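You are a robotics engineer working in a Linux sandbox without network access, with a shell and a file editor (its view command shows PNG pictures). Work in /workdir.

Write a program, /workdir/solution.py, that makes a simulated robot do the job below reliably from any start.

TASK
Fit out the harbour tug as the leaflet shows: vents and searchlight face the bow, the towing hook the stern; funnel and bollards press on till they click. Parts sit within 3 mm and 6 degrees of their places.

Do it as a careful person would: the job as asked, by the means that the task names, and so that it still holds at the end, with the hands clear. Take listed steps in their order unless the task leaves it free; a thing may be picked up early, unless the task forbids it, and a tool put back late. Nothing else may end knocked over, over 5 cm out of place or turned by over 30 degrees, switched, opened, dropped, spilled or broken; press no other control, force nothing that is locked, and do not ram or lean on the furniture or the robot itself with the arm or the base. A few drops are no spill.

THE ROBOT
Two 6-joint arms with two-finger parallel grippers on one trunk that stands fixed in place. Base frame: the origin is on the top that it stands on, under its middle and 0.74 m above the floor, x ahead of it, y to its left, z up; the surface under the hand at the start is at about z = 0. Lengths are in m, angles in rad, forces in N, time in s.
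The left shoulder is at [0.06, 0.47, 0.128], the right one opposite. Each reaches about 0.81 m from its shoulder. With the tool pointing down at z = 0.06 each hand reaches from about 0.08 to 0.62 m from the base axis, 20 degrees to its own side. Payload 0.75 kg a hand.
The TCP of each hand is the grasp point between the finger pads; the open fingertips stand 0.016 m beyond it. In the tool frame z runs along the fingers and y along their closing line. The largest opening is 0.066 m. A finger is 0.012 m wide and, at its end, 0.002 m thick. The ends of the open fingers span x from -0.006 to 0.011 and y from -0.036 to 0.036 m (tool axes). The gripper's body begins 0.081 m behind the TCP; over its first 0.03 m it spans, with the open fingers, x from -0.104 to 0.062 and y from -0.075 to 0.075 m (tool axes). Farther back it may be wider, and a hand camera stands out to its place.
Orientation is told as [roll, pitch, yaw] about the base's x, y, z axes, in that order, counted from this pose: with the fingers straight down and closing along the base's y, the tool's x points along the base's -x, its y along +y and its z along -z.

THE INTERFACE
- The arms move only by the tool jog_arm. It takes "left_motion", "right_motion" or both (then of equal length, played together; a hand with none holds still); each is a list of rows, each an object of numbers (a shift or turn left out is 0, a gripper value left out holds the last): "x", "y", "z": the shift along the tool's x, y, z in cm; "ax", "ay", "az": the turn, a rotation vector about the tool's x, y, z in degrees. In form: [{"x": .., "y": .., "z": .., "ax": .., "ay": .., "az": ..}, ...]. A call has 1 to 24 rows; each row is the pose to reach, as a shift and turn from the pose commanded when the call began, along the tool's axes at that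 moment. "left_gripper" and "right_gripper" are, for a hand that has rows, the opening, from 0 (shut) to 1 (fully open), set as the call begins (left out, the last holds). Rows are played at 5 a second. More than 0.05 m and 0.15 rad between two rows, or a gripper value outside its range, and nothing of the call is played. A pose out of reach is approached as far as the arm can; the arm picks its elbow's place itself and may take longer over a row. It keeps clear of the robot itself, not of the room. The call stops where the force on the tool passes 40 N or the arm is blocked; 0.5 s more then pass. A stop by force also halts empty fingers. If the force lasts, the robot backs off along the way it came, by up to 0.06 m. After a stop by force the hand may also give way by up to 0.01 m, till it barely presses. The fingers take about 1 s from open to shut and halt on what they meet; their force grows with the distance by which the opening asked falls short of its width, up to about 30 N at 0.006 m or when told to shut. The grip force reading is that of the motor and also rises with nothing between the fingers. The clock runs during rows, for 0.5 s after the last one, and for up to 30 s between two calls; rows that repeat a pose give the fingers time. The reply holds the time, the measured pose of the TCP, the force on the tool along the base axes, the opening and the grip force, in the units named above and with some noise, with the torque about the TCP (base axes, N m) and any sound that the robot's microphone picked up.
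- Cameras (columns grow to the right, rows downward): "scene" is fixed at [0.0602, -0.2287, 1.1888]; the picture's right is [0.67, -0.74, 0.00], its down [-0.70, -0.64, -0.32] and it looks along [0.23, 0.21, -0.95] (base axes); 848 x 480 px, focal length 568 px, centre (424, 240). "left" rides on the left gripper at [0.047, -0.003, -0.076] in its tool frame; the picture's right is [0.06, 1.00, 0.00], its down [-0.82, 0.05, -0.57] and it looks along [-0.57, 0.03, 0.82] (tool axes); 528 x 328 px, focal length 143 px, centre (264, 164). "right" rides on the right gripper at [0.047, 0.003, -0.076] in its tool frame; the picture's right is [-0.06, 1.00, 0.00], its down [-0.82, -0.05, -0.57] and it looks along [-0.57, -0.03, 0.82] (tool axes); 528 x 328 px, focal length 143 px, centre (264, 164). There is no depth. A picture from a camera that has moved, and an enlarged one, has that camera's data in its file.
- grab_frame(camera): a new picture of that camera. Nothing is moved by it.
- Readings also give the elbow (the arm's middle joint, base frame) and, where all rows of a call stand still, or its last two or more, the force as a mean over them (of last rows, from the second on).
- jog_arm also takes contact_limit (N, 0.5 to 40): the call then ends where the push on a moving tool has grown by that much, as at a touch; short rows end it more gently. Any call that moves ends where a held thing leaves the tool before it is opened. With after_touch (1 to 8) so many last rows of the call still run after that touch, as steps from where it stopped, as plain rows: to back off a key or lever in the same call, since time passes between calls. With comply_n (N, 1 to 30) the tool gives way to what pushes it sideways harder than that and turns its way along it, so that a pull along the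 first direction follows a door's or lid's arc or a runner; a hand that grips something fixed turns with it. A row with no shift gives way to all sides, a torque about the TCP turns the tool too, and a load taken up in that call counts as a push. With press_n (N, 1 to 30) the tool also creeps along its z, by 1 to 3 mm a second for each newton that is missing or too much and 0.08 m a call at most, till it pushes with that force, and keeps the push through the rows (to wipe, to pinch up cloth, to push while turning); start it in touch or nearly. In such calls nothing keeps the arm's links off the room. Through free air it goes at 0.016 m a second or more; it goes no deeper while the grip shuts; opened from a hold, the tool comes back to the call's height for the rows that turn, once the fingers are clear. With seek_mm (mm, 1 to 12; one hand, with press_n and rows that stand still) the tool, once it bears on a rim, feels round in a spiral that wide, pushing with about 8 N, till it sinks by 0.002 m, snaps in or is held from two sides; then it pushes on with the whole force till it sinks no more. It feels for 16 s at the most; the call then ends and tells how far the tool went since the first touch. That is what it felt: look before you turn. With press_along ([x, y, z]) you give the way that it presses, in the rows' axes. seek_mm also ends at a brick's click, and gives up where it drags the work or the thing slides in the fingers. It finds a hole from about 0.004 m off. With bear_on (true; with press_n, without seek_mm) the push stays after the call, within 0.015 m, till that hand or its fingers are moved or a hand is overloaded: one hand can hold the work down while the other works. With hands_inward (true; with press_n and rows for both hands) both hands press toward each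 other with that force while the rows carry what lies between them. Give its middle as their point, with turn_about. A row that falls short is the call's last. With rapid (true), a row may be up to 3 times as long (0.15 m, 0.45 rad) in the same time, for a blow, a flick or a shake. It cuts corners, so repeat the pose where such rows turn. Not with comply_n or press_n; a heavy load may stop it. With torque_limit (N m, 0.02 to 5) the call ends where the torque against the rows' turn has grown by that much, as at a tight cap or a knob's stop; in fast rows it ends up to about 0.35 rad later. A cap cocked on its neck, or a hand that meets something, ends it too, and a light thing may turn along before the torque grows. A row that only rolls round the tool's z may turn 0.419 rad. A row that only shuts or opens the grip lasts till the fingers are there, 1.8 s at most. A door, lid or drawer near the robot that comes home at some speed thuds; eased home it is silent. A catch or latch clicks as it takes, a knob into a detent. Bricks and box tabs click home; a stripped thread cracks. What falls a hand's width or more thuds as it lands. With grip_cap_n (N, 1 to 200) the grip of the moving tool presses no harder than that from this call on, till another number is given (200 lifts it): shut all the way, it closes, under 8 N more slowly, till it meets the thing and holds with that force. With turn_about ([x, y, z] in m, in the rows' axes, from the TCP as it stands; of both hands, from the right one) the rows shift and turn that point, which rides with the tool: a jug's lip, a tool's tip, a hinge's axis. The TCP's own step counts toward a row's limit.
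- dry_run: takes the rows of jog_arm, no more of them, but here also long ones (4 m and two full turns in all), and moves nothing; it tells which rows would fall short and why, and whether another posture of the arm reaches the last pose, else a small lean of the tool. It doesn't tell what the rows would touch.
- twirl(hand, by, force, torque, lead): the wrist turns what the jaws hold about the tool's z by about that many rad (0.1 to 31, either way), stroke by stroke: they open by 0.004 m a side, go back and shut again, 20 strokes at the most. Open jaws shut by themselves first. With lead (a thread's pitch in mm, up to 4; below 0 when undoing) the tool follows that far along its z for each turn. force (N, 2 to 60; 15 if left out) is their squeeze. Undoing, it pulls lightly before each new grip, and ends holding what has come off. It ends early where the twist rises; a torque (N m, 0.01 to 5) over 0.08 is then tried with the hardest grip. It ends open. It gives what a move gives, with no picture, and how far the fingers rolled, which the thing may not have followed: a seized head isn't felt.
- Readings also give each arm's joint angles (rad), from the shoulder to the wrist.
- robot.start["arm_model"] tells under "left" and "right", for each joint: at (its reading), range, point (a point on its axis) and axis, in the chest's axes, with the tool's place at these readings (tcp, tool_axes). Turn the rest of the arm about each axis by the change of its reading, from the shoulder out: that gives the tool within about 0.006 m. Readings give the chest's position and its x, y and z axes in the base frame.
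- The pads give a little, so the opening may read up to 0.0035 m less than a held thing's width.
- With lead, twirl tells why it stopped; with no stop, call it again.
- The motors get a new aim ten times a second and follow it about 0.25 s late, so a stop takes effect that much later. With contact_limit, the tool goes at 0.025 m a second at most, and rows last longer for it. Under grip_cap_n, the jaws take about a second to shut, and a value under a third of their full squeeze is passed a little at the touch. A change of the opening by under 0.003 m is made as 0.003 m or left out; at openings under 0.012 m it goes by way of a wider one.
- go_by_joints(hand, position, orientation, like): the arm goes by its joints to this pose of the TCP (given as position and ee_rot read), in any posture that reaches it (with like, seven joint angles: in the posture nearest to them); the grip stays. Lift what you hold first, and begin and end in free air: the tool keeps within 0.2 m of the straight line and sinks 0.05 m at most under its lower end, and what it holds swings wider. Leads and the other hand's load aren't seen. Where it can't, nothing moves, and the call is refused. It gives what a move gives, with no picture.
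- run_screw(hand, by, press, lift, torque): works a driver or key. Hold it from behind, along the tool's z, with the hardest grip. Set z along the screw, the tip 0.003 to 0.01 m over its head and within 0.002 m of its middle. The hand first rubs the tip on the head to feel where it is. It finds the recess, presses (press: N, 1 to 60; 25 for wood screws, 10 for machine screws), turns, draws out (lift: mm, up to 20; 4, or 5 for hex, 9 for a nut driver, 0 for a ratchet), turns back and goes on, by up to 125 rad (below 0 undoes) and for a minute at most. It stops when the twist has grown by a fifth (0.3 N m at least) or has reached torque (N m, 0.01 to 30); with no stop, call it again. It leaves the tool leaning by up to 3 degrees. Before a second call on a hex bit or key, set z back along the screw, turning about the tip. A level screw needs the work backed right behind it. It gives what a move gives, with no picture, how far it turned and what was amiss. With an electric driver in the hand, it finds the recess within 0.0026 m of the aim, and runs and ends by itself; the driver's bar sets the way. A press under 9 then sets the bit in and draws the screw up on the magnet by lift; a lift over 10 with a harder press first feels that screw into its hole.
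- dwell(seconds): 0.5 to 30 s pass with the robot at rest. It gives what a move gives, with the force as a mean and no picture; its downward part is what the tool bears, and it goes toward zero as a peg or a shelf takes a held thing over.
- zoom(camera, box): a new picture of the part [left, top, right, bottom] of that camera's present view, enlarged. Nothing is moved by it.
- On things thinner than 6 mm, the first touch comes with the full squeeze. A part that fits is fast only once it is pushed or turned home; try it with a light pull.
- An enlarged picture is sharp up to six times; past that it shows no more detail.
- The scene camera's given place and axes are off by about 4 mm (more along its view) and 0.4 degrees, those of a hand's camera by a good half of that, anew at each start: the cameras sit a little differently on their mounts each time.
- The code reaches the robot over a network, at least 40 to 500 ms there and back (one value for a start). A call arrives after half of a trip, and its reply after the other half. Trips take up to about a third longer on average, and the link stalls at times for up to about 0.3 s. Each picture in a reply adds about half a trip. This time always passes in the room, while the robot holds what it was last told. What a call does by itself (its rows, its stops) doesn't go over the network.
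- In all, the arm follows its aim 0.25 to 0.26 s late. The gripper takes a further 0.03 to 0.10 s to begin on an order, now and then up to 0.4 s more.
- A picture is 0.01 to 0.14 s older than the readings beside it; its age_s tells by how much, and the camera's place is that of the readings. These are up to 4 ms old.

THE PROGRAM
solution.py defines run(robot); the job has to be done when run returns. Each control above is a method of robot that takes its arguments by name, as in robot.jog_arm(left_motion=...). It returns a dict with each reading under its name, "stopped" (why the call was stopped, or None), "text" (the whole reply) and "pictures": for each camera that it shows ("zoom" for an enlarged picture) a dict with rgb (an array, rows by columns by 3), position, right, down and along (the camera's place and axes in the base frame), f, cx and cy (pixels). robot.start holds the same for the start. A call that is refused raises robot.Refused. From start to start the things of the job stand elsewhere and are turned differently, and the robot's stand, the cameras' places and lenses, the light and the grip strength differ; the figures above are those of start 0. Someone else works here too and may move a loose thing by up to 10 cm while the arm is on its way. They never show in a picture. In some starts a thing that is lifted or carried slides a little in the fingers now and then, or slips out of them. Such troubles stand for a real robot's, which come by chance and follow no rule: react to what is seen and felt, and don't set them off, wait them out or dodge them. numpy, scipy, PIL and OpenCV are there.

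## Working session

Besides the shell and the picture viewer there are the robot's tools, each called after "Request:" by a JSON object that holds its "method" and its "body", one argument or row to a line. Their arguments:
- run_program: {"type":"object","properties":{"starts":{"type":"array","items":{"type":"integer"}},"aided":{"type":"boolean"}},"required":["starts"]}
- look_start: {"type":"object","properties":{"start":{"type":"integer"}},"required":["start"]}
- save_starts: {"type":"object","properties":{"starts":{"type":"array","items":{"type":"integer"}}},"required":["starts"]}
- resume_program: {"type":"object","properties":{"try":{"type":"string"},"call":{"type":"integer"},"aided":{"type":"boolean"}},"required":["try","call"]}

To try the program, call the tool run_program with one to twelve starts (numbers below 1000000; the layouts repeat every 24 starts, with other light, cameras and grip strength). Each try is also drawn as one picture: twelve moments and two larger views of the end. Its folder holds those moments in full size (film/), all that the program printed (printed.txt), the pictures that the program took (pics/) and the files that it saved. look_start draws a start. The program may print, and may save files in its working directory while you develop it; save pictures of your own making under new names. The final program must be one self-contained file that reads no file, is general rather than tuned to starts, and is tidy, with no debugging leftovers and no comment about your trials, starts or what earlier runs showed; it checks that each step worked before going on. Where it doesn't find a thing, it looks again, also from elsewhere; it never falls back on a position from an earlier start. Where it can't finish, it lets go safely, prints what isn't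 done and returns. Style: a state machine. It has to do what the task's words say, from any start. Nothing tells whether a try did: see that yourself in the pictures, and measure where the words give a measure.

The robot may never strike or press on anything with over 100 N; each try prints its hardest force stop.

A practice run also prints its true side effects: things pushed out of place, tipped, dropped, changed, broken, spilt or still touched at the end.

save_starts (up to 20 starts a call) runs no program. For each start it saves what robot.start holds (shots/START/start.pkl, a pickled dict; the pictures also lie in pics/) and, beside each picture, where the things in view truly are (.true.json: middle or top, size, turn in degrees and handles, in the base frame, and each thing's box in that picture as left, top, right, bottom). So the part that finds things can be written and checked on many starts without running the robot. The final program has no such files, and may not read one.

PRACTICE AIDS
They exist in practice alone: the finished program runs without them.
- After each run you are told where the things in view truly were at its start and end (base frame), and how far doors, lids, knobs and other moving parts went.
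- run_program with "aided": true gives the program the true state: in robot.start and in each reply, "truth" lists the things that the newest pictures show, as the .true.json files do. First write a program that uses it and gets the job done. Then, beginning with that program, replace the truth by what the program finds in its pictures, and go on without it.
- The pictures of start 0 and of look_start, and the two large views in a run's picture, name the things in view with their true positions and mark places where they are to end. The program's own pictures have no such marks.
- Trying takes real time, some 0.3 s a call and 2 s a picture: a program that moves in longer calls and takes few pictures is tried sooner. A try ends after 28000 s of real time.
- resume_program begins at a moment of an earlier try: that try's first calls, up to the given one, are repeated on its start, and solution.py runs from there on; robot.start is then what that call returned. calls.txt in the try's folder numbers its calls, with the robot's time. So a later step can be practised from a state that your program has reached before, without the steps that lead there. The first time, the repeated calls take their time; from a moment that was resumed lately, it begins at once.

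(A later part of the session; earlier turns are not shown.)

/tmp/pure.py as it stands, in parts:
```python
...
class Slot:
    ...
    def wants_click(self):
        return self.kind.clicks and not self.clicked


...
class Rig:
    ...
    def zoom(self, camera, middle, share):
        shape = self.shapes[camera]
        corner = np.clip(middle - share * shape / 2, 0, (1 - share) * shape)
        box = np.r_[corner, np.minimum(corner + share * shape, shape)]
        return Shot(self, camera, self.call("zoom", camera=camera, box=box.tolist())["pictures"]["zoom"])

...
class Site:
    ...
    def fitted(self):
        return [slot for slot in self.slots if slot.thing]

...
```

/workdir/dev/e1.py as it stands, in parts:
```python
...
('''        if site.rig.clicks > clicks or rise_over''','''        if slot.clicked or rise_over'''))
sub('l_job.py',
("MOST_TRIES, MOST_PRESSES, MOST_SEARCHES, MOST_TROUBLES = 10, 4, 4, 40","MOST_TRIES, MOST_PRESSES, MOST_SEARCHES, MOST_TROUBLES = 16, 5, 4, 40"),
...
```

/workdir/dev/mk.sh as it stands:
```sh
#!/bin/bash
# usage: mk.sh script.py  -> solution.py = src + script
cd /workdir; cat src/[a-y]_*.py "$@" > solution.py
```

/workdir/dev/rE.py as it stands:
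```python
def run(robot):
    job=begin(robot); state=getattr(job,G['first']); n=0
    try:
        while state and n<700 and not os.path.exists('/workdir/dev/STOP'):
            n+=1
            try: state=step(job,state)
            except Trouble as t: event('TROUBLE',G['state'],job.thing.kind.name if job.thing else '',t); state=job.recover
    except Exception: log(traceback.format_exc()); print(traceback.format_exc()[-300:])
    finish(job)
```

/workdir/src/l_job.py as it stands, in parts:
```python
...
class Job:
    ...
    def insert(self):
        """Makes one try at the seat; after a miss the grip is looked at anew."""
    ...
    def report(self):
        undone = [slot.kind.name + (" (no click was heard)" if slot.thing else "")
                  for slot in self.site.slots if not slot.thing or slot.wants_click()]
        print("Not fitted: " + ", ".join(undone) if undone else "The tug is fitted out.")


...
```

View /workdir/t1.png

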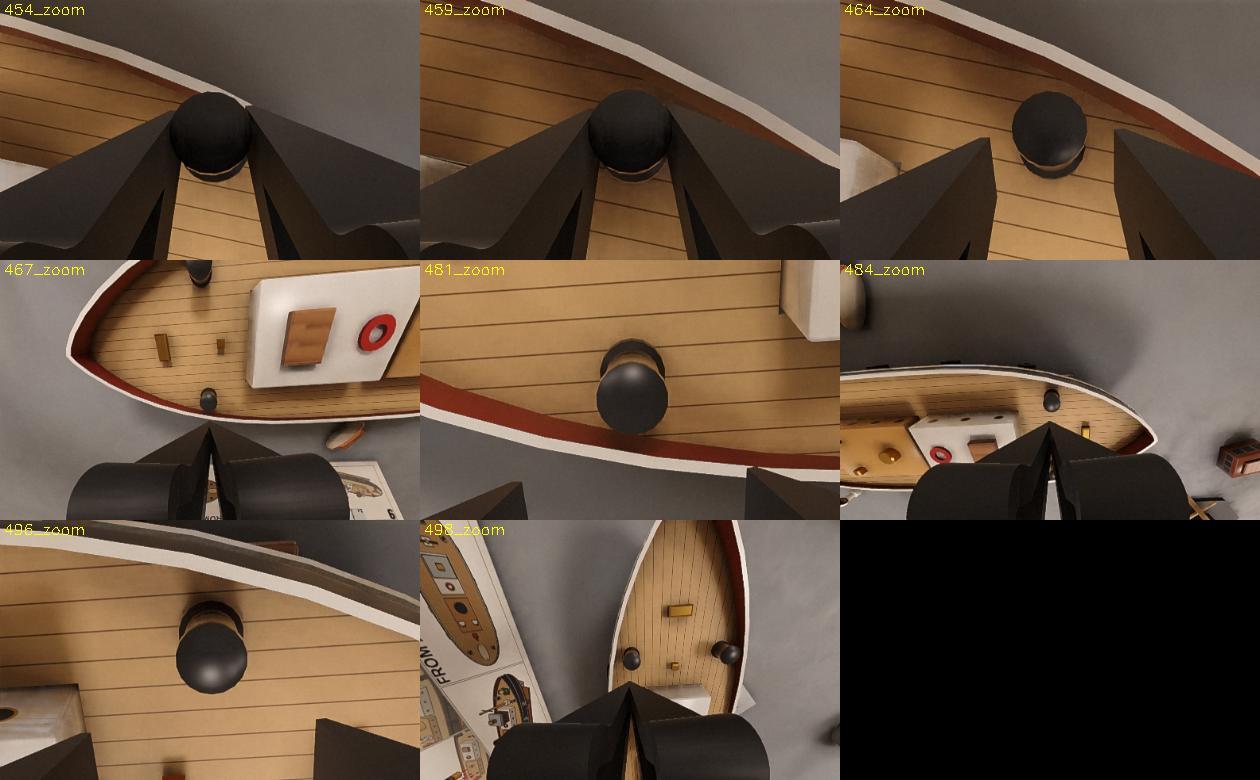

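```bash
cd /workdir && cp solution.py /tmp/solution_037.py && cp -r src /tmp/src_037 && rm -f dev/STOP dev/resume.txt; cat dev/log.py | head -120; cat dev/lg.sh; dev/mk.sh dev/log.py dev/rE.py
```

```text
# ---- development logging
import pickle,os,time,traceback
exec(open('/workdir/dev/ck.py').read())
np.set_printoptions(precision=1,suppress=True,linewidth=200)
LOGF=open('log.txt','w'); T0=time.time(); G={}; MOVES=[]; EVENTS=[]
def log(*a): print(f"{G['rig'].reading['time'] if 'rig' in G else 0:6.1f}",*a,file=LOGF,flush=True)
def event(*a): EVENTS.append(f"{G['rig'].reading['time']:.0f}s "+' '.join(map(str,a))); log('EVENT',*a)
def tw(A,B): return to_twist(inverse(A)@B)*np.r_[[1e3]*3,[1/DEG]*3]
def btw(A,B): return np.r_[(B[:3,3]-A[:3,3])*1e3,Rotation.from_matrix(B[:3,:3]@A[:3,:3].T).as_rotvec()/DEG]
def wrapf(name,after,holder=None):
    f=getattr(holder,name) if holder else globals()[name]
    def g(*a,**k):
        r=f(*a,**k); after(r,*a,**k); return r
    setattr(holder,name,g) if holder else globals().__setitem__(name,g)
def _shot(r,s,rig,camera,picture):
    G['n']=n=s.n=G.get('n',0)+1; site=G['site']; job=G['job']
    os.makedirs('d',exist_ok=True); d=dict(picture); d['rgb']=cv2.imencode('.jpg',picture['rgb'],[cv2.IMWRITE_JPEG_QUALITY,97])[1]
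    d.update(cam=camera,est=s.pose(),tool=s.tool() if s.arm else None,opening=s.opening if s.arm else None,hull=site.hull() if site.hull_start is not None else None,leaflet=site.leaflet,
      arms=[(a.side,p) for a,p in s.postures.items()],doubt0=s.reach(np.eye(4))@rig.errors.cov@s.reach(np.eye(4)).T,state=G.get('state'),slot=site.slots.index(job.slot) if job.slot else None,seat=job.seat,
      things=[(t.kind.name,t.pose,t.cov,site.slots.index(t.slot) if t.slot else None,t.grip if t.holder else None,t is job.thing) for t in site.things])
    pickle.dump(d,open(f"d/{n:03d}_{G.get('state')}.pkl",'wb'))
wrapf('__init__',_shot,Shot)
def _call(r,s,control,**k):
    G['calls']=G.get('calls',0)+1
    if r.get('stopped'): log('   STOP',control,r['stopped'])
    for l in r.get('text','').split('\n'):
        if l.startswith('heard') or l and not l.startswith(('time','left','right','chest','stop')) and control not in('zoom','grab_frame'):
            log('   TEXT',l)
            if 'thud' in l: event('thud in',G.get('state'),G['job'].thing.kind.name if G['job'].thing else '')
wrapf('call',_call,Rig)
_follow=Arm.follow
def follow(s,path,pace=.04,push=None,*a,**k):
    q0,a0=s.told_joints(),s.motors.solve(s.aim)[0]; r=_follow(s,path,pace,push,*a,**k); P=np.atleast_2d(path)
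    MOVES.append(dict(side=s.side,t=s.rig.reading['time'],q0=q0,a0=a0,path=P-s.rig.errors.of_joints(s,P),q=s.told_joints(),aim=s.motors.solve(s.aim)[0],push=push,pace=pace,stopped=r,state=G.get('state'),load=bool(s.load),force=s.rig.reading[s.side+'_force']))
    if G.get('state') in VERBOSE: log('      move',btw(s.chain.pose(P[-1]),s.pose()),f"push {-push[2]:.0f}" if push is not None else '',s.rig.reading[s.side+'_force'] if push is not None else '')
    return r
Arm.follow=follow; VERBOSE=('pick','insert','set_down','press','shove')
def fs(f): return 'None' if f is None else f'sup{f.support:.2f} n{f.count} tint{f.tinted:.2f} sh{f.shown:.2f} s{f.score:.0f}'
def _confirm(f,s,kind,T,cov):
    if G.get('voting'): return
    if G.get('state') in ('verify','align','press') or G.get('state')=='approach' and T is G['job'].thing.pose: log(f'   #{s.shot.n} confirm',kind.name,fs(f),btw(T,f.pose))
wrapf('confirm',_confirm,Search)
_vote=Search.vote
def vote(s,thing,T,cov):
    G['voting']=1; _vote(s,thing,T,cov); G['voting']=0
    if thing.votes.argmax(): event(f'   #{s.shot.n} FACING',thing.kind.name,(thing.votes-thing.votes[0]).round())
Search.vote=vote
_sg=study_grip
def study_grip(site,arm):
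    g=arm.load.grip; f=_sg(site,arm); log(f"   #{G['n']} grip",fs(f),tw(PAD,arm.load.grip@inverse(g)@PAD),'w',round(arm.opening()*1e3,1))
    if f is None: event('grip not seen',arm.load.kind.name,G['n'])
    return f
_lh=Site.learn_from_hull
def lh(s,shot):
    A=inverse(shot.pose())@s.hull(); r=_lh(s,shot)
    if r is None: log(f'   #{shot.n} hull not fitted')
    elif shot.arm:
        p=frame(shot.tool()[:3,3]); log(f'   #{shot.n} hull surprise',btw(p,r@inverse(shot.pose()@A)@p),'rest',btw(p,r@inverse(s.hull())@p))
    return r
Site.learn_from_hull=lh
wrapf('grasp',lambda r,access,thing,width:(log if r else event)('   grasp',r,thing.kind.name,f'w {access.arm.opening()*1e3:.1f} of {width*1e3:.1f}'))
wrapf('bear_down',lambda r,arm,target,force,*a,**k:log(f'   bear {force} left {r*1e3:.1f}',*(['at',btw(G['job'].seat,arm.pose()@arm.load.grip)] if arm.load else [])))
wrapf('add',lambda r,s,t:log(f"   #{G['n']} found",t.kind.name,(t.middle()*1e3).round(),f'up{t.pose[2,2]:.1f} sh{t.shown:.2f}',t.sure),Site)
wrapf('try_seat',lambda r,site,arm,slot,seat,hunch,force:log('   TRY',arm.load.kind.name,r,G['job'].pecks,btw(seat,arm.pose()@arm.load.grip),f'rise {rise_over(seat,arm.pose()@arm.load.grip,arm.load.model)*1e3:.1f} lean {np.arccos(min(-arm.pose()[2,2],1))/DEG:.0f}'))
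wrapf('press_home',lambda r,arm,slot,most:(log if slot.clicked else event)('   click',slot.clicked,slot.kind.name,f'F {arm.pushes_down():.0f}'))
wrapf('hear',lambda r,s,snapped:(log if snapped else event)('   HEAR',snapped,G.get('state')),Job)
wrapf('study_ground',lambda r,site,arm,slot:log('   ground',btw(site.place_of(slot),r)))
wrapf('study_seated',lambda r,site,shot,thing,seat:(log if r.seated else event)(f'   #{shot.n} seated',r.seated,thing.kind.name,fs(r),btw(seat,r.pose),'v',(thing.votes-thing.votes[0]).round()[1:]))
def acc(m,a): return f"{np.arccos(min(-a.tool[2,2],1))/DEG:.0f}d o{(a.opening-m.width)*1000:.0f} c{a.cost:.1f}{' side' if len(a.loaded)>1 else ''}" if a else '-'
def step(job,state):
    G['state']=state.__name__; m=job.move
    if state.__name__ in CHECK: save_ck(job,state.__name__,f"ck/{G.get('calls',0):04d}_{state.__name__}.pkl")
    log(state.__name__,f"@{G.get('calls',0)}",*([job.thing.kind.name,m.arm.side,f"w{m.width*1e3:.0f} [{acc(m,m.take)} sk{gap(m.take.tool@m.take.grip,m.thing.pose)[1]/DEG:.0f}|{acc(m,m.leave)}]",'seat' if m.target and m.target.seated else 'stage',(job.thing.middle()*1e3).round()] if state.__name__=='approach' else []))
    if state.__name__ in ('look_about','give_up','shove','mend','feel','find_dropped'): event(state.__name__,job.thing.kind.name if job.thing else '')
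    return state()
def finish(job):
    pickle.dump(MOVES,open('moves.pkl','wb')); open('events.txt','w').write('\n'.join(EVENTS)+'\n'); print('fitted',sum(bool(s.thing) for s in job.site.slots),'time',job.rig.reading['time'],'real',round(time.time()-T0),'cpu',round(time.process_time()))
def begin(robot):
    if robot.start['time']>0.5:
        job,G['first'],G['calls']=load_ck(robot,open('/workdir/dev/resume.txt').read().strip())
    else:
        job=Job(robot); G['first']='wake'; os.makedirs('ck',exist_ok=True); pickle.dump(dict(robot.start),open('ck/start.pkl','wb'))
    G.update(job=job,rig=job.rig,site=job.site); return job
CHECK=('choose','align','survey','recover','look_about','verify','search_deck')
_tp=take_up_play
def take_up_play(arm,home):
    a=btw(home,arm.pose()@arm.load.grip); _tp(arm,home); log('   PLAY',arm.load.kind.name,a[:3],btw(home,arm.pose()@arm.load.grip)[:3])
Job.g=Job.hear
#!/bin/bash
# lg.sh RUN_startK from to : compact log between two times
awk -v a=$2 -v b=$3 '$1+0>=a && $1+0<=b' runs/$1/log.txt | grep -v -E "${4:-      move| found |hull surprise| inspect @|(carry|align|insert|verify|choose|pick) @}" | cut -c1-${W:-150}
```

Request:
{"method": "run_program", "body": {
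  "starts": [2035]
}}

```text
start 2035: the program ran to its end; ended at 1175 s after 912 calls; force stops 0; side effects: none; picture: runs/038_start2035/film.png
truly, at the start (base frame, m): ballast weight middle [0.391, 0.193, 0.011], turned 6.0 degrees; drive motor middle [0.158, -0.062, 0.014], turned 167.0 degrees; battery pack middle [0.196, -0.192, 0.013], turned 5.0 degrees; radio receiver middle [0.118, -0.139, 0.011], turned 135.0 degrees; engine casing middle [0.23, 0.36, 0.023], turned -165.0 degrees; cowl vent middle [0.225, 0.229, 0.021], turned -43.0 degrees; cowl vent middle [0.442, 0.264, 0.021], turned 156.0 degrees; deckhouse middle [0.36, -0.476, 0.025], turned 96.0 degrees; wheelhouse middle [0.276, -0.473, 0.02], turned 18.0 degrees; wheelhouse roof middle [0.256, -0.066, 0.01], turned 132.0 degrees; tug searchlight middle [0.209, 0.026, 0.013], turned -115.0 degrees; mast middle [0.255, -0.359, 0.065], turned -122.0 degrees; anchor winch middle [0.201, -0.287, 0.015], turned -88.0 degrees; towing post middle [0.186, 0.122, 0.014], turned -62.0 degrees; lifeboat middle [0.492, -0.009, 0.013], turned 20.0 degrees; funnel middle [0.372, 0.306, 0.016], turned 57.0 degrees
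truly, at the end (base frame, m): drive motor middle [0.37, 0.029, 0.078], turned -90.0 degrees; battery pack middle [0.37, -0.072, 0.077], turned 90.0 degrees; radio receiver middle [0.37, -0.113, 0.075], turned -90.0 degrees; engine casing middle [0.37, 0.008, 0.087], turned -90.0 degrees; cowl vent middle [0.352, 0.032, 0.121], turned -90.0 degrees; cowl vent middle [0.388, 0.031, 0.121], turned -90.0 degrees; deckhouse middle [0.37, -0.093, 0.089], turned -90.0 degrees; wheelhouse middle [0.37, -0.109, 0.126], turned 90.0 degrees; wheelhouse roof middle [0.37, -0.109, 0.15], turned -90.0 degrees; tug searchlight middle [0.37, -0.109, 0.164], turned -90.0 degrees; mast middle [0.37, -0.16, 0.143], turned 90.0 degrees; anchor winch middle [0.37, -0.205, 0.093], turned -90.0 degrees; towing post middle [0.37, 0.074, 0.092], turned -90.0 degrees; lifeboat middle [0.37, 0.125, 0.091], turned -90.0 degrees; funnel middle [0.37, -0.012, 0.131], turned 98.0 degrees; deck bollard middle [0.33, -0.172, 0.089], turned -35.0 degrees
The tug is fitted out.
fitted 20 time 1174.8 real 1216 cpu 98
```

```bash
cd /workdir && cat runs/038_start2035/events.txt; awk '/ press @/{p=1} / verify @/{p=0} p' runs/038_start2035/log.txt | grep -v "hull surprise" | cut -c1-140
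```

```text
129s thud in carry drive motor
129s TROUBLE carry drive motor stopped in row 7 (left hand): the held thing left the tool; the commanded pose is now the measured one
131s find_dropped drive motor
138s look_about drive motor
516s TROUBLE carry bollard stopped in row 14 (right hand): the held thing left the tool; the commanded pose is now the measured one
518s find_dropped bollard
525s look_about bollard
 485.5 press @386
 488.9       move [-0.8 -1.2 -1.7 -0.  -0.1 -0.1]  
 488.9    ground [-0.2 -0.2  0.  -0.   0.  -0. ]
 490.6       move [ 0.5  1.   0.6 -0.   0.   0.1]  
 491.4       move [ 0.1 -0.1  0.3 -0.   0.   0.2]  
 492.7    HEAR True press
 492.7    TEXT heard: snap
 492.7       move [-0.2 -0.4 -0.2 -0.   0.1  0.1] push 4 [-3.6, -3.8, 14.8]
 492.7    bear 4.0 left -0.2
 492.7    click True bollard F 15
 493.7       move [ 0.4  0.3  0.5  0.2 -0.1 -0. ]  
 494.8       move [ 0.2  0.9  0.9  0.2 -0.1 -0.1]  
 559.5 press @444
 566.3       move [-0.   0.6  0.4 -0.   0.   0.1]  
 566.3    ground [ 0.4 -0.  -0.3 -0.  -0.1  0.1]
 568.0       move [-1.   0.3  0.3  0.2  0.   0. ]  
 568.8       move [-0.6 -0.4 -1.5 -0.2  0.1  0. ]  
 569.7       move [ 0.2  0.6  0.9 -0.   0.1  0. ]  
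 571.1       move [ 0.5  0.9  0.7  0.1 -0.3  0.1] push 4 [1.5, 1.6, 15.3]
 571.1    bear 4.0 left 0.7
 572.8    HEAR True press
 572.8    TEXT heard: snap
 572.8       move [-0.2 -0.6 -0.3 -0.1  0.1  0.1] push 9 [2.2, 2.1, 18.3]
 572.8    bear 9 left -0.3
 572.8    click True bollard F 18
 574.0       move [ 0.9  1.6  0.2  0.2 -0.1  0.2]  
 575.1       move [-0.1 -0.3  0.7 -0.1 -0.1  0.2]  
 647.1 press @507
 653.1       move [ 0.7 -0.5 -0.4  0.  -0.1  0. ]  
 653.1    ground [ 0.2 -0.   0.1 -0.  -0.   0.1]
 654.8       move [ 0.1 -0.1 -0.1 -0.1 -0.1 -0. ]  
 655.8       move [ 0.2 -1.   1.  -0.1 -0.  -0.1] push 4 [-1.8, -0.1, 11.8]
 655.8    bear 4.0 left 1.0
 657.7    HEAR True press
 657.7    TEXT heard: snap
 657.7       move [-0.1  0.9 -0.1  0.5  0.3 -0.1] push 9 [1.9, -0.3, 19.0]
 657.7    bear 9 left -0.1
 657.7    click True bollard F 19
 658.9       move [ 0.3 -0.7  1.3  0.   0.1  0.1]  
 660.0       move [ 0.3  0.4 -0.2  0.1 -0.1  0. ]  
 720.2 press @557
 722.6       move [-0.7 -0.4  1.3 -0.4  0.1  0.1]  
 722.6    ground [ 0.1 -0.  -0.   0.  -0.  -0. ]
 724.2       move [-0.2  0.2 -0.1  0.1  0.  -0.2]  
 725.3       move [-0.  -0.3  1.1 -0.  -0.1  0. ] push 4 [0.4, 0.2, 15.3]
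 725.3    bear 4.0 left 1.1
 726.9       move [-0.1 -0.1  0.3 -0.  -0.2 -0.1] push 9 [-1.7, 2.3, 17.3]
 726.9    bear 9 left 0.3
 728.7    HEAR True press
 728.7    TEXT heard: snap
 728.7       move [-0.2  0.4 -0.4  0.5  0.2  0.2] push 13 [-8.9, 11.3, 23.8]
 728.7    bear 13 left -0.4
 728.7    click True bollard F 24
 730.0       move [-1.   0.8 -0.7 -0.   0.1 -0. ]  
 731.0       move [ 0.6  0.2 -0.1  0.  -0.1  0. ]  
```

```bash
cd /workdir && cat > solution.py <<'E'
def run(robot):
    print(robot.start["text"][-900:])
    for cam in ("right", "left", "scene"):
        r = robot.grab_frame(camera=cam)
        print(cam, [(t.get("middle"), t.get("top")) for t in r["truth"] if "bollard" in str(t)] if isinstance(r["truth"], list) else str(r["truth"])[:600])
    r = robot.zoom(camera="right", box=[200, 60, 330, 160])
    print(r["text"], str(r["truth"])[:1500])
E
```

```text
(no output)
```

Request:
{"method": "resume_program", "body": {
  "try": "037_start2035",
  "call": 417,
  "aided": true
}}

```text
start 2035: the program ran to its end; ended at 575 s after 4 calls; force stops 0; side effects: none; picture: runs/039_start2035/film.png
truly, at the start (base frame, m): ballast weight middle [0.391, 0.193, 0.011], turned 6.0 degrees; drive motor middle [0.158, -0.062, 0.014], turned 167.0 degrees; battery pack middle [0.196, -0.192, 0.013], turned 5.0 degrees; radio receiver middle [0.118, -0.139, 0.011], turned 135.0 degrees; engine casing middle [0.23, 0.36, 0.023], turned -165.0 degrees; cowl vent middle [0.225, 0.229, 0.021], turned -43.0 degrees; cowl vent middle [0.442, 0.264, 0.021], turned 156.0 degrees; deckhouse middle [0.36, -0.476, 0.025], turned 96.0 degrees; wheelhouse middle [0.276, -0.473, 0.02], turned 18.0 degrees; wheelhouse roof middle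 [0.256, -0.066, 0.01], turned 132.0 degrees; tug searchlight middle [0.209, 0.026, 0.013], turned -115.0 degrees; mast middle [0.255, -0.359, 0.065], turned -122.0 degrees; anchor winch middle [0.201, -0.287, 0.015], turned -88.0 degrees; towing post middle [0.186, 0.122, 0.014], turned -62.0 degrees; lifeboat middle [0.492, -0.009, 0.013], turned 20.0 degrees; funnel middle [0.372, 0.306, 0.016], turned 57.0 degrees
truly, at the end (base frame, m): engine casing middle [0.37, 0.008, 0.087], turned -90.0 degrees; cowl vent middle [0.225, 0.229, 0.021], turned -43.0 degrees; cowl vent middle [0.442, 0.264, 0.021], turned 156.0 degrees; deckhouse middle [0.37, -0.093, 0.089], turned -90.0 degrees; wheelhouse middle [0.276, -0.473, 0.02], turned 18.0 degrees; wheelhouse roof middle [0.256, -0.066, 0.01], turned 132.0 degrees; tug searchlight middle [0.209, 0.026, 0.013], turned -115.0 degrees; mast middle [0.255, -0.359, 0.065], turned -122.0 degrees; anchor winch middle [0.201, -0.287, 0.015], turned -88.0 degrees; towing post middle [0.186, 0.122, 0.014], turned -62.0 degrees; lifeboat middle [0.502, 0.03, 0.011], turned -36.0 degrees; funnel middle [0.372, 0.306, 0.016], turned 57.0 degrees; deck bollard middle [0.33, -0.172, 0.089], turned -27.0 degrees; deck bollard middle [0.274, 0.104, 0.008], turned 20.0 degrees; deck bollard middle [0.41, -0.172, 0.089], turned -153.0 degrees; leaflet middle [0.649, -0.106, 0.133], turned -92.0 degrees
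time: 573.8
left_position: [0.2459, 0.494, 0.3509]
left_ee_rot: [-0.056, 0.009, -0.026]
left_force: [5.8, 0.2, 4.9]
left_wrist_torque: [-0.08, -0.24, -0.03]
left_grip_width: 0.066
left_finger_force: 0.1
left_joint angles: [-0.185, -0.463, 0.0, 1.595, 0.059, 2.03, -0.187]
left_elbow: [-0.0192, 0.4551, 0.4229]
right_position: [0.3905, -0.186, 0.1388]
right_ee_rot: [0.017, 0.602, -2.904]
right_force: [0.8, -0.1, -7.9]
right_wrist_torque: [0.2, -0.17, 0.15]
right_grip_width: 0.0184
right_finger_force: 0.0
right_joint angles: [0.871, 0.026, 0.0, 1.967, -0.552, 0.73, -2.166]
right_elbow: [0.103, -0.418, 0.4258]
right joints allow a turn about the tool's z of: [5.236, -0.873]
chest position: [-0.0001, 0.0, 0.1278]
chest axes: [[1.0, 0.0, 0.0], [0.0, 1.0, 0.0], [0.0, 0.0, 1.0]]
right []
left []
scene [(None, None), (None, None), (None, None)]
3.28 times; it has an f, cx and cy of its own [{'name': 'engine casing', 'centre': [0.37, 0.008, 0.087], 'size': [0.092, 0.058, 0.046], 'yaw': -90.0, 'tilt': 0, 'foot_top_z': [0.064, 0.11]}, {'name': 'cowl vent', 'centre': [0.225, 0.229, 0.021], 'size': [0.015, 0.017, 0.042], 'yaw': -43.0, 'tilt': 0, 'foot_top_z': [0.0, 0.043]}, {'name': 'cowl vent', 'centre': [0.442, 0.264, 0.021], 'size': [0.015, 0.017, 0.042], 'yaw': 156.0, 'tilt': 0, 'foot_top_z': [0.0, 0.043]}, {'name': 'deckhouse', 'centre': [0.37, -0.093, 0.089], 'size': [0.092, 0.058, 0.05], 'yaw': -90.0, 'tilt': 0, 'foot_top_z': [0.064, 0.114]}, {'name': 'wheelhouse', 'centre': [0.276, -0.473, 0.02], 'size': [0.044, 0.046, 0.039], 'yaw': 18.0, 'tilt': 0, 'foot_top_z': [0.0, 0.039]}, {'name': 'wheelhouse roof', 'centre': [0.256, -0.066, 0.01], 'size': [0.05, 0.054, 0.019], 'yaw': 132.0, 'tilt': 0, 'foot_top_z': [0.0, 0.019]}, {'name': 'tug searchlight', 'centre': [0.209, 0.026, 0.013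], 'size': [0.015, 0.015, 0.027], 'yaw': -115.0, 'tilt': 0, 'foot_top_z': [0.0, 0.027]}, {'name': 'mast', 'centre': [0.255, -0.359, 0.065], 'size': [0.018, 0.044, 0.131], 'yaw': -122.0, 'tilt': 0, 'foot_top_z': [0.0, 0.131]}, {'name': 'anchor winch', 'centre': [0.201, -0.287, 0.015], 'size': [0.022, 0.032, 0.029], 'yaw': -88.0, 'tilt': 0, 'foot_top_z': [0.0, 0.029]}, {'name': 'towing post', 'centre': [0.186, 0.122, 0.014], 'size': [0.024, 0.014, 0.028], 'yaw': -62.0, 'tilt': 0, 'foot_top_z': [0.0, 0.028]}, {'name': 'lifeboat', 'centre': [0.502, 0.03, 0.011], 'size': [0.056, 0.025, 0.0
```

```bash
cd /workdir && cat > solution.py <<'E'
def run(robot):
    def show(r):
        print([l for l in r["text"].split("\n") if l.startswith(("time", "heard", "right_pos", "right_force"))], [k for k in r if not k.startswith(("left", "right"))],
              [(t["centre"], t["foot_top_z"]) for t in r["truth"] if "bollard" in t["name"]])
    show(robot.start)
    show(robot.zoom(camera="scene", box=[400, 100, 600, 230]))
    show(robot.dwell(seconds=0.5))
E
```

```text
(no output)
```

Request:
{"method": "resume_program", "body": {
  "try": "037_start2035",
  "call": 413,
  "aided": true
}}

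```text
start 2035: the program ran to its end; ended at 571 s after 2 calls; force stops 0; side effects: tugboat bollard is still touched; picture: runs/040_start2035/film.png
truly, at the start (base frame, m): ballast weight middle [0.391, 0.193, 0.011], turned 6.0 degrees; drive motor middle [0.158, -0.062, 0.014], turned 167.0 degrees; battery pack middle [0.196, -0.192, 0.013], turned 5.0 degrees; radio receiver middle [0.118, -0.139, 0.011], turned 135.0 degrees; engine casing middle [0.23, 0.36, 0.023], turned -165.0 degrees; cowl vent middle [0.225, 0.229, 0.021], turned -43.0 degrees; cowl vent middle [0.442, 0.264, 0.021], turned 156.0 degrees; deckhouse middle [0.36, -0.476, 0.025], turned 96.0 degrees; wheelhouse middle [0.276, -0.473, 0.02], turned 18.0 degrees; wheelhouse roof middle [0.256, -0.066, 0.01], turned 132.0 degrees; tug searchlight middle [0.209, 0.026, 0.013], turned -115.0 degrees; mast middle [0.255, -0.359, 0.065], turned -122.0 degrees; anchor winch middle [0.201, -0.287, 0.015], turned -88.0 degrees; towing post middle [0.186, 0.122, 0.014], turned -62.0 degrees; lifeboat middle [0.492, -0.009, 0.013], turned 20.0 degrees; funnel middle [0.372, 0.306, 0.016], turned 57.0 degrees
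truly, at the end (base frame, m): ballast weight middle [0.37, -0.013, 0.075], turned 90.0 degrees; engine casing middle [0.37, 0.008, 0.087], turned -90.0 degrees; cowl vent middle [0.225, 0.229, 0.021], turned -43.0 degrees; cowl vent middle [0.442, 0.264, 0.021], turned 156.0 degrees; deckhouse middle [0.37, -0.093, 0.089], turned -90.0 degrees; wheelhouse middle [0.276, -0.473, 0.02], turned 18.0 degrees; wheelhouse roof middle [0.256, -0.066, 0.01], turned 132.0 degrees; tug searchlight middle [0.209, 0.026, 0.013], turned -115.0 degrees; mast middle [0.255, -0.359, 0.065], turned -122.0 degrees; anchor winch middle [0.201, -0.287, 0.015], turned -88.0 degrees; towing post middle [0.186, 0.122, 0.014], turned -62.0 degrees; lifeboat middle [0.502, 0.03, 0.011], turned -36.0 degrees; funnel middle [0.372, 0.306, 0.016], turned 57.0 degrees; deck bollard middle [0.33, -0.172, 0.089], turned -27.0 degrees; deck bollard middle [0.457, 0.106, 0.008], turned -50.0 degrees; deck bollard middle [0.274, 0.104, 0.008], turned 20.0 degrees
['time: 569.5', 'right_position: [0.4051, -0.1816, 0.0976]', 'right_force: [-3.1, -2.3, 18.2]'] ['stopped', 'text', 'time', 'chest position', 'chest axes', 'truth', 'pictures', 'arm_model'] []
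[] ['stopped', 'text', '3.69 times; it has an f, cx and cy of its own', 'truth', 'pictures'] []
['time: 570.8', 'right_position: [0.4047, -0.182, 0.0966]', 'right_force: [-5.7, -4.7, 17.9]'] ['stopped', 'text', 'time', 'chest position', 'chest axes', 'truth', 'pictures'] []
```

```bash
cd /workdir && dev/mk.sh && cat src/e_arm.py
```

```text
# ---------------------------------------------------------------- the arms

SIDES = ("left", "right")
DOWNWARD = np.diag([-1.0, 1.0, -1.0])
UPPER_ARM, FOREARM, HAND = np.array([0.0595, 0.0, 0.3]), 0.3, 0.2
FULL_OPENING = 0.066
JOINT_STIFFNESS = np.array([40.0, 140.0, 180.0, 45.0, 50.0, 8.0])
# By how much a joint's aim must lead it: constant, per N m of weight, and the same two for its friction.
USUAL_LEAD = 1e-3 * np.array([[0, 0, 2.0, 0], [0, -2.5, 4.5, 1.25], [0, -2.1, 3.0, 1.0],
                              [0, -5.0, 3.3, 1.0], [0, -5.0, 4.5, 1.0], [0, 0, 2.5, 0]])
# How far the motors' aim strays from the one given, and the share of that which lasts from one move to the next.
STRAY, STRAY_KEPT = 1.2 * MM, 0.9


class Trouble(Exception):
    """A step did not go as it should."""


class Chain:
    """The kinematics of one arm; angles and poses may come in stacks."""

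    def __init__(self, model, chest):
        self.sense = np.sign(model["axis"][0][2])
        self.base = frame(np.add(chest, model["point"][1]))
        self.limits = np.delete(model["range"], 2, 0) + [0.1, -0.1]

    def links(self, q):
        """Places and axes of the six joints, and the tool's pose."""
        q = np.asarray(q, float)
        at, R = np.broadcast_to(self.base[:3, 3], q.shape[:-1] + (3,)), self.base[:3, :3]
        places, axes = [], []
        steps = (0 * UP, UPPER_ARM, FOREARM * UP, 0 * UP, 0 * UP, HAND * UP)
        for j, (axis, step) in enumerate(zip((2, 1, 1, 2, 1, 2), steps)):
            sense = self.sense if axis == 2 else 1
            R = R @ spin(axis, sense * q[..., j])
            places.append(at)
            axes.append(sense * R[..., axis])
            at = at + R @ step
        return np.stack(places, -2), np.stack(axes, -2), frames(at, R)

    def pose(self, q):
        return self.links(q)[2]

    @staticmethod
    def bends(out, up):
        """The shoulder's and the elbow's angles that put the wrist that far out from the shoulder and above it."""
        length, crook = np.linalg.norm(UPPER_ARM), np.arctan2(UPPER_ARM[0], UPPER_ARM[2])
        bend = np.arccos(np.clip((out ** 2 + up ** 2 - length ** 2 - FOREARM ** 2) / (2 * length * FOREARM), -1, 1))
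        lift = np.arctan2(out, up) - crook - np.arctan2(FOREARM * np.sin(bend), length + FOREARM * np.cos(bend))
        return lift, bend + crook

    def raised(self, q, height, drawn_in):
        """A posture like q with the tool that high, and the wrist drawn by a share toward mid reach.

        Without a share, the arm swings up from its shoulder."""
        places, _, tool = self.links(q)
        if not drawn_in and tool[2, 3] >= height:
            return q
        postures, rise = np.tile(q, (33, 1)), np.linspace(0, 0.32, 33)
        if drawn_in is None:
            postures[:, 1] -= 2 * rise
        else:
            wrist = places[3] - places[0]
            out, up = np.hypot(*wrist[:2]), wrist[2] + rise
            out = np.minimum(out + drawn_in * (0.3 - out), np.sqrt(np.maximum(0.585 ** 2 - up ** 2, 0.04)))
            postures[:, 1], postures[:, 2] = self.bends(out, up)
            postures[:, 4] = np.clip(q[4] - np.cos(q[3]) * (postures - q)[:, 1:3].sum(1), 0.3, max(q[4], 1.6))
        heights = self.pose(postures)[:, 2, 3]
        return postures[np.argmax(heights >= min(height, heights.max()))]

    def solve(self, T):
        """Joint angles for tool poses, and how far they stay from every limit (below 0: out of reach)."""
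        T = inverse(self.base) @ T
        wrist = T[..., :3, 3] - HAND * T[..., :3, 2]
        swing, out = np.arctan2(wrist[..., 1], wrist[..., 0]), np.hypot(wrist[..., 0], wrist[..., 1])
        lift, elbow = self.bends(out, wrist[..., 2])
        M = np.swapaxes(spin(2, swing) @ spin(1, lift + elbow), -1, -2) @ T[..., :3, :3]
        q = np.stack([self.sense * swing, lift, elbow, self.sense * np.arctan2(M[..., 1, 2], M[..., 0, 2]),
                      np.arccos(np.clip(M[..., 2, 2], -1, 1)),
                      self.sense * np.arctan2(M[..., 2, 1], -M[..., 2, 0])], -1)
        slack = np.minimum(q - self.limits[:, 0], self.limits[:, 1] - q).min(-1)
        others = (elbow - 0.5, q[..., 4] - 0.25, 2.0 - np.abs(q[..., 3]), 2.3 - np.abs(swing), 3 * (out - 0.12))
        return q, np.min([slack, *others], 0)

    def jacobian(self, q):
        """The tool's speed and spin in the base frame for each joint."""
        places, axes, T = self.links(q)
        return np.swapaxes(np.concatenate([np.cross(axes, T[..., None, :3, 3] - places), axes], -1), -1, -2)

    def weight(self, q):
        """Roughly the torque that the arm's own weight puts on each joint."""
        places, axes, T = self.links(q)
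        masses = ((1, 0.8, places[..., 1:3, :].mean(-2)), (2, 0.75, places[..., 2:4, :].mean(-2)),
                  (5, 0.9, T[..., :3, 3] - 0.11 * T[..., :3, 2] - 0.01 * T[..., :3, 0]))
        return sum((np.arange(6) <= last) * (np.cross(centre[..., None, :] - places, -9.81 * mass * UP) * axes).sum(-1)
                   for last, mass, centre in masses)


class Arm:
    """Moves one arm along true joint angles, allowing for its offsets, its sag and its friction."""

    def __init__(self, rig, side):
        self.rig, self.side = rig, side
        start = rig.robot.start
        self.motors, self.chain = (Chain(start["arm_model"][side], start["chest position"]) for _ in range(2))
        self.mount = inverse(self.told_pose()) @ camera_pose(start["pictures"][side])
        self.aim = self.told_pose()
        doubt = np.tile([1.0, 0.6, 1.0, 0.3], (6, 1))
        doubt[3:, 1] = 3.0
        self.habits = np.r_[USUAL_LEAD.ravel(), np.zeros(3)]
        self.habits_cov = np.diag(np.r_[1e-3 * doubt.ravel(), [STRAY] * 3] ** 2)
        self.load, self.shunned = None, []
        self.adrift = self.aim_guessed = True

    def told_pose(self):
        reading = self.rig.reading
        axes = Rotation.from_euler("xyz", reading[self.side + "_ee_rot"]).as_matrix() @ DOWNWARD
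        return frame(reading[self.side + "_position"], axes)

    def told_joints(self):
        return self.motors.solve(self.told_pose())[0]

    def joints(self):
        q = self.told_joints()
        return q + self.rig.errors.of_joints(self, q)

    def pose(self):
        return self.chain.pose(self.joints())

    def lens(self):
        """The camera's pose in the tool frame."""
        return self.mount @ from_twist(self.rig.errors.of_mount(self))

    def opening(self):
        return self.rig.reading[self.side + "_grip_width"]

    def pushes_down(self):
        return self.rig.reading[self.side + "_force"][2]

    def lead_terms(self, q, sense):
        weight = self.chain.weight(q)
        return np.stack([np.ones_like(weight), weight, sense, sense * np.abs(weight)], -1)

    def forget_stray(self, kept):
        scale = np.r_[np.ones(24), [kept] * 3]
        self.habits = scale * self.habits
        self.habits_cov = np.outer(scale, scale) * self.habits_cov + np.diag(1 - scale ** 2) * STRAY ** 2

    def learn_habits(self, sense, stuck):
        """Learns how the joints trail their aims, from those that turned or stuck as a move through free air ended."""
        q = self.told_joints()
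        terms, lead = self.lead_terms(q, sense), self.motors.solve(self.aim)[0] - q
        yields = np.linalg.inv(self.motors.jacobian(q))[:, :3]
        for j in np.nonzero(sense)[0]:
            row = np.r_[np.outer(np.eye(6)[j], terms[j]).ravel(), -yields[j]]
            pull = self.habits_cov @ row
            doubt, miss = row @ pull + 0.0025 ** 2, lead[j] - row @ self.habits
            if miss ** 2 < 14 * doubt and (not stuck[j] or miss * sense[j] > 0):
                self.habits = self.habits + pull * miss / doubt
                self.habits_cov = self.habits_cov - np.outer(pull, pull) / doubt

    def take_up(self):
        """Gives the arm a known aim, a little above where it stands, if the robot finds a way there."""
        self.adrift, here = False, self.told_pose()
        for aim in (shifted(here, 0.02 * UP), here):
            try:
                self.rig.call("go_by_joints", hand=self.side, position=aim[:3, 3].tolist(),
                              orientation=Rotation.from_matrix(aim[:3, :3] @ DOWNWARD).as_euler("xyz").tolist(),
                              like=self.rig.reading[self.side + "_joint angles"])
            except Trouble:
                continue
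            self.aim, self.aim_guessed = aim, False
            return

    def play(self, aims, opening=None, **options):
        """Sends poses to the motors as rows; tells why the arm was stopped, if it was."""
        if opening is not None:
            options[self.side + "_gripper"] = float(np.clip(opening / FULL_OPENING, 0, 1))
        while len(aims):
            rows, last = [], self.aim
            for aim in aims[:24]:
                twist = to_twist(inverse(self.aim) @ aim)
                if rows and np.linalg.norm(twist[3:]) > 2.6:
                    break
                rows.append(dict(zip(("x", "y", "z", "ax", "ay", "az"), np.r_[twist[:3] * 100, twist[3:] / DEG].tolist())))
                last = aim
            reading = self.rig.call("jog_arm", **{self.side + "_motion": rows}, **options)
            self.aim, aims = last, aims[len(rows):]
            if reading["stopped"] or "out of reach" in reading["text"]:
                for arm in self.rig.arms.values():
                    arm.aim, arm.adrift, arm.aim_guessed = arm.told_pose(), True, True
                return reading["stopped"] or "the arm fell short"
        return None

    def follow(self, path, pace=0.04, push=None, opening=None, rest=0, **options):
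        """Goes along true joint angles at pace m a row; push is a force to bear on something with at the end."""
        if self.adrift:
            raise Trouble("the arm was stopped")
        here, path = self.told_joints(), np.atleast_2d(path)
        path = np.r_[[here], path - self.rig.errors.of_joints(self, path)]
        sense = np.clip(np.diff(path, axis=0) / 0.0015, -1, 1)
        for k in range(1, len(sense)):
            sense[k] = np.where(np.abs(sense[k]) < 1, np.clip(sense[k - 1] + 2 * sense[k], -1, 1), sense[k])
        self.forget_stray(STRAY_KEPT ** (1 + len(sense) / 6))
        aims = path[1:] + (self.lead_terms(path[1:], sense) * self.habits[:24].reshape(6, 4)).sum(-1)
        if push is not None:
            aims[-1] += self.chain.jacobian(path[-1])[:3].T @ push / JOINT_STIFFNESS
        aims = np.r_[[self.motors.solve(shifted(self.aim, self.habits[24:]))[0]], aims]
        fine = np.concatenate([np.linspace(a, b, int(np.abs(b - a).max() / 0.02) + 2)[1:] for a, b in zip(aims, aims[1:])])
        fine = np.r_[aims[:1], fine]
        poses = self.motors.pose(fine)
        turn = Rotation.from_matrix(np.swapaxes(poses[:-1, :3, :3], 1, 2) @ poses[1:, :3, :3]).magnitude()
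        shift = np.linalg.norm(np.diff(poses[:, :3, 3], axis=0), axis=1)
        length = np.r_[0, np.cumsum(np.maximum(shift / pace, turn / min(0.14, 8 * pace)) + 1e-9)]
        marks = np.linspace(0, length[-1], int(np.ceil(length[-1])) + 1)[1:]
        rows = self.motors.pose(np.array([np.interp(marks, length, joint) for joint in fine.T]).T)
        rows[:, :3, 3] -= self.habits[24:]
        stopped = self.play(list(rows) + [rows[-1]] * rest, opening, **options)
        if not self.adrift and push is None and not options:
            turned, least = (self.told_joints() - here, 0.0015) if len(path) < 6 else (path[-1] - path[-4], 0.015)
            stuck = (np.abs(turned) <= least) & (np.abs(path[-1] - here) > 0.002) & (len(path) < 6)
            self.learn_habits(np.where(stuck, np.sign(path[-1] - here), np.sign(turned) * (np.abs(turned) > least)), stuck)
        return stopped

    def straight(self, start, end):
        """Joint angles along a straight line between two tool poses, or None where it leaves the reach."""
        shift, turn = gap(start, end)
        shares = np.linspace(0, 1, int(max(shift / 0.012, turn / 0.08)) + 2)[1:]
        path, slack = self.chain.solve(np.array([blend(start, end, share) for share in shares]))
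        jumps = np.abs(np.diff(np.r_[[self.chain.solve(start)[0]], path], axis=0)).max()
        return path if slack.min() > -0.03 and jumps < 0.6 else None

    def slide(self, target, pace=0.02, **options):
        """Takes the tool straight to a pose."""
        path = self.straight(self.pose(), target)
        if path is None:
            raise Trouble("the way leaves the arm's reach")
        return self.follow(path, pace, **options)

    def set_fingers(self, opening, force=200):
        for _ in range(3):
            if not self.play([self.aim] * (3 + int(abs(opening - self.opening()) / 0.012)), opening, grip_cap_n=force):
                break
```

```bash
cd /workdir && cat > /tmp/e.py <<'E'
import sys
sys.path.insert(0,'/workdir/dev'); from ed import *
sub('l_job.py',('''        undone = [slot.kind.name + (" (no click was heard)" if slot.thing else "")
                  for slot in self.site.slots if not slot.thing or slot.wants_click()]
        print("Not fitted: " + ", ".join(undone) if undone else "The tug is fitted out.")
''','''        undone = [slot.kind.name for slot in self.site.slots if not slot.thing]
        unheard = [slot.kind.name for slot in self.site.fitted() if slot.wants_click()]
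        if undone:
            print("Not fitted: " + ", ".join(undone))
        if unheard:
            print("In place, but not heard to click: " + ", ".join(unheard))
        if not undone and not unheard:
            print("The tug is fitted out.")
'''))
E
python3 /tmp/e.py && dev/mk.sh && python3 dev/names.py solution.py && head -8 solution.py && grep -n "#" solution.py | cut -c1-170; grep -n "print(" solution.py; grep -n -i "start\b\|trial\|earlier\|debug\|todo" solution.py | grep -v "(start\|start,\|start)\|start\[" | head -20
```

```text
attrs never read []
long lines []
"""Fits out the harbour tug in the order of its leaflet.

The hull and the parts are found by fitting models of their shapes to the edges and colours in the pictures; the hull
also serves as the gauge by which the errors of the arms' readings are learnt. Each part is picked up, looked at in
the fingers, lowered on to its seat, checked in a new picture and, where it is to click, pressed till that is heard.
Job, at the end of the file, is the state machine.
"""

17:# ---------------------------------------------------------------- geometry
119:# ---------------------------------------------------------------- shapes
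313:# ---------------------------------------------------------------- pictures and fitting
526:# ---------------------------------------------------------------- the kit and its surroundings (sizes in mm)
745:# ---------------------------------------------------------------- the parts' kinds and places
747:# Each colour as the logarithms of red and of blue over green and of its brightness, all against the table's grey.
757:# The cost of a pinch that is good enough to fetch a part out of a corner, but not to fit it.
759:# The most that a grasp costs in which the hand's camera can't see a part's foot, and that camera's line of sight.
888:# ---------------------------------------------------------------- the arms
895:# By how much a joint's aim must lead it: constant, per N m of weight, and the same two for its friction.
898:# How far the motors' aim strays from the one given, and the share of that which lasts from one move to the next.
1132:# ---------------------------------------------------------------- the robot and what it gets wrong
1259:# ---------------------------------------------------------------- what stands where
1565:# ---------------------------------------------------------------- getting about and looking
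1642:# ---------------------------------------------------------------- finding parts in pictures
2009:# ---------------------------------------------------------------- choosing grasps
2014:# Where room is short the hand may stand askew to a part, which then turns in line with the pads as they close.
2478:# ---------------------------------------------------------------- handling a part
2727:# ---------------------------------------------------------------- the job
3146:            print("Not fitted: " + ", ".join(undone))
3148:            print("In place, but not heard to click: " + ", ".join(unheard))
3150:            print("The tug is fitted out.")
991:        start = rig.robot.start
1343:        self.hull_start = self.leaflet = None
1385:        return self.hull_start @ from_twist(self.rig.errors.of("hull"))
1393:        if self.hull_start is not None and HULL not in but:
1434:            self.hull_start = frame([*best.pose[:2, 3], 0], rot_z(heading(best.pose[:3, 0])))
1436:        return self.hull_start is not None
1993:def look_at(site, points, distance, but=(), earlier=(), slant=0.0):
1994:    """Takes a hand's camera to a good view of the points, at about a slant and unlike earlier ones; tells the arm."""
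1998:              - 0.5 * sum(unit(eye - middle) @ way > 0.93 for eye in earlier) for way in ways]
2105:        start = self.room.for_load(held[None], self.kind.model, floor=False)[0]
2749:        if self.site.hull_start is not None:
3111:            return self.find_hull if site.hull_start is None else self.measure
```

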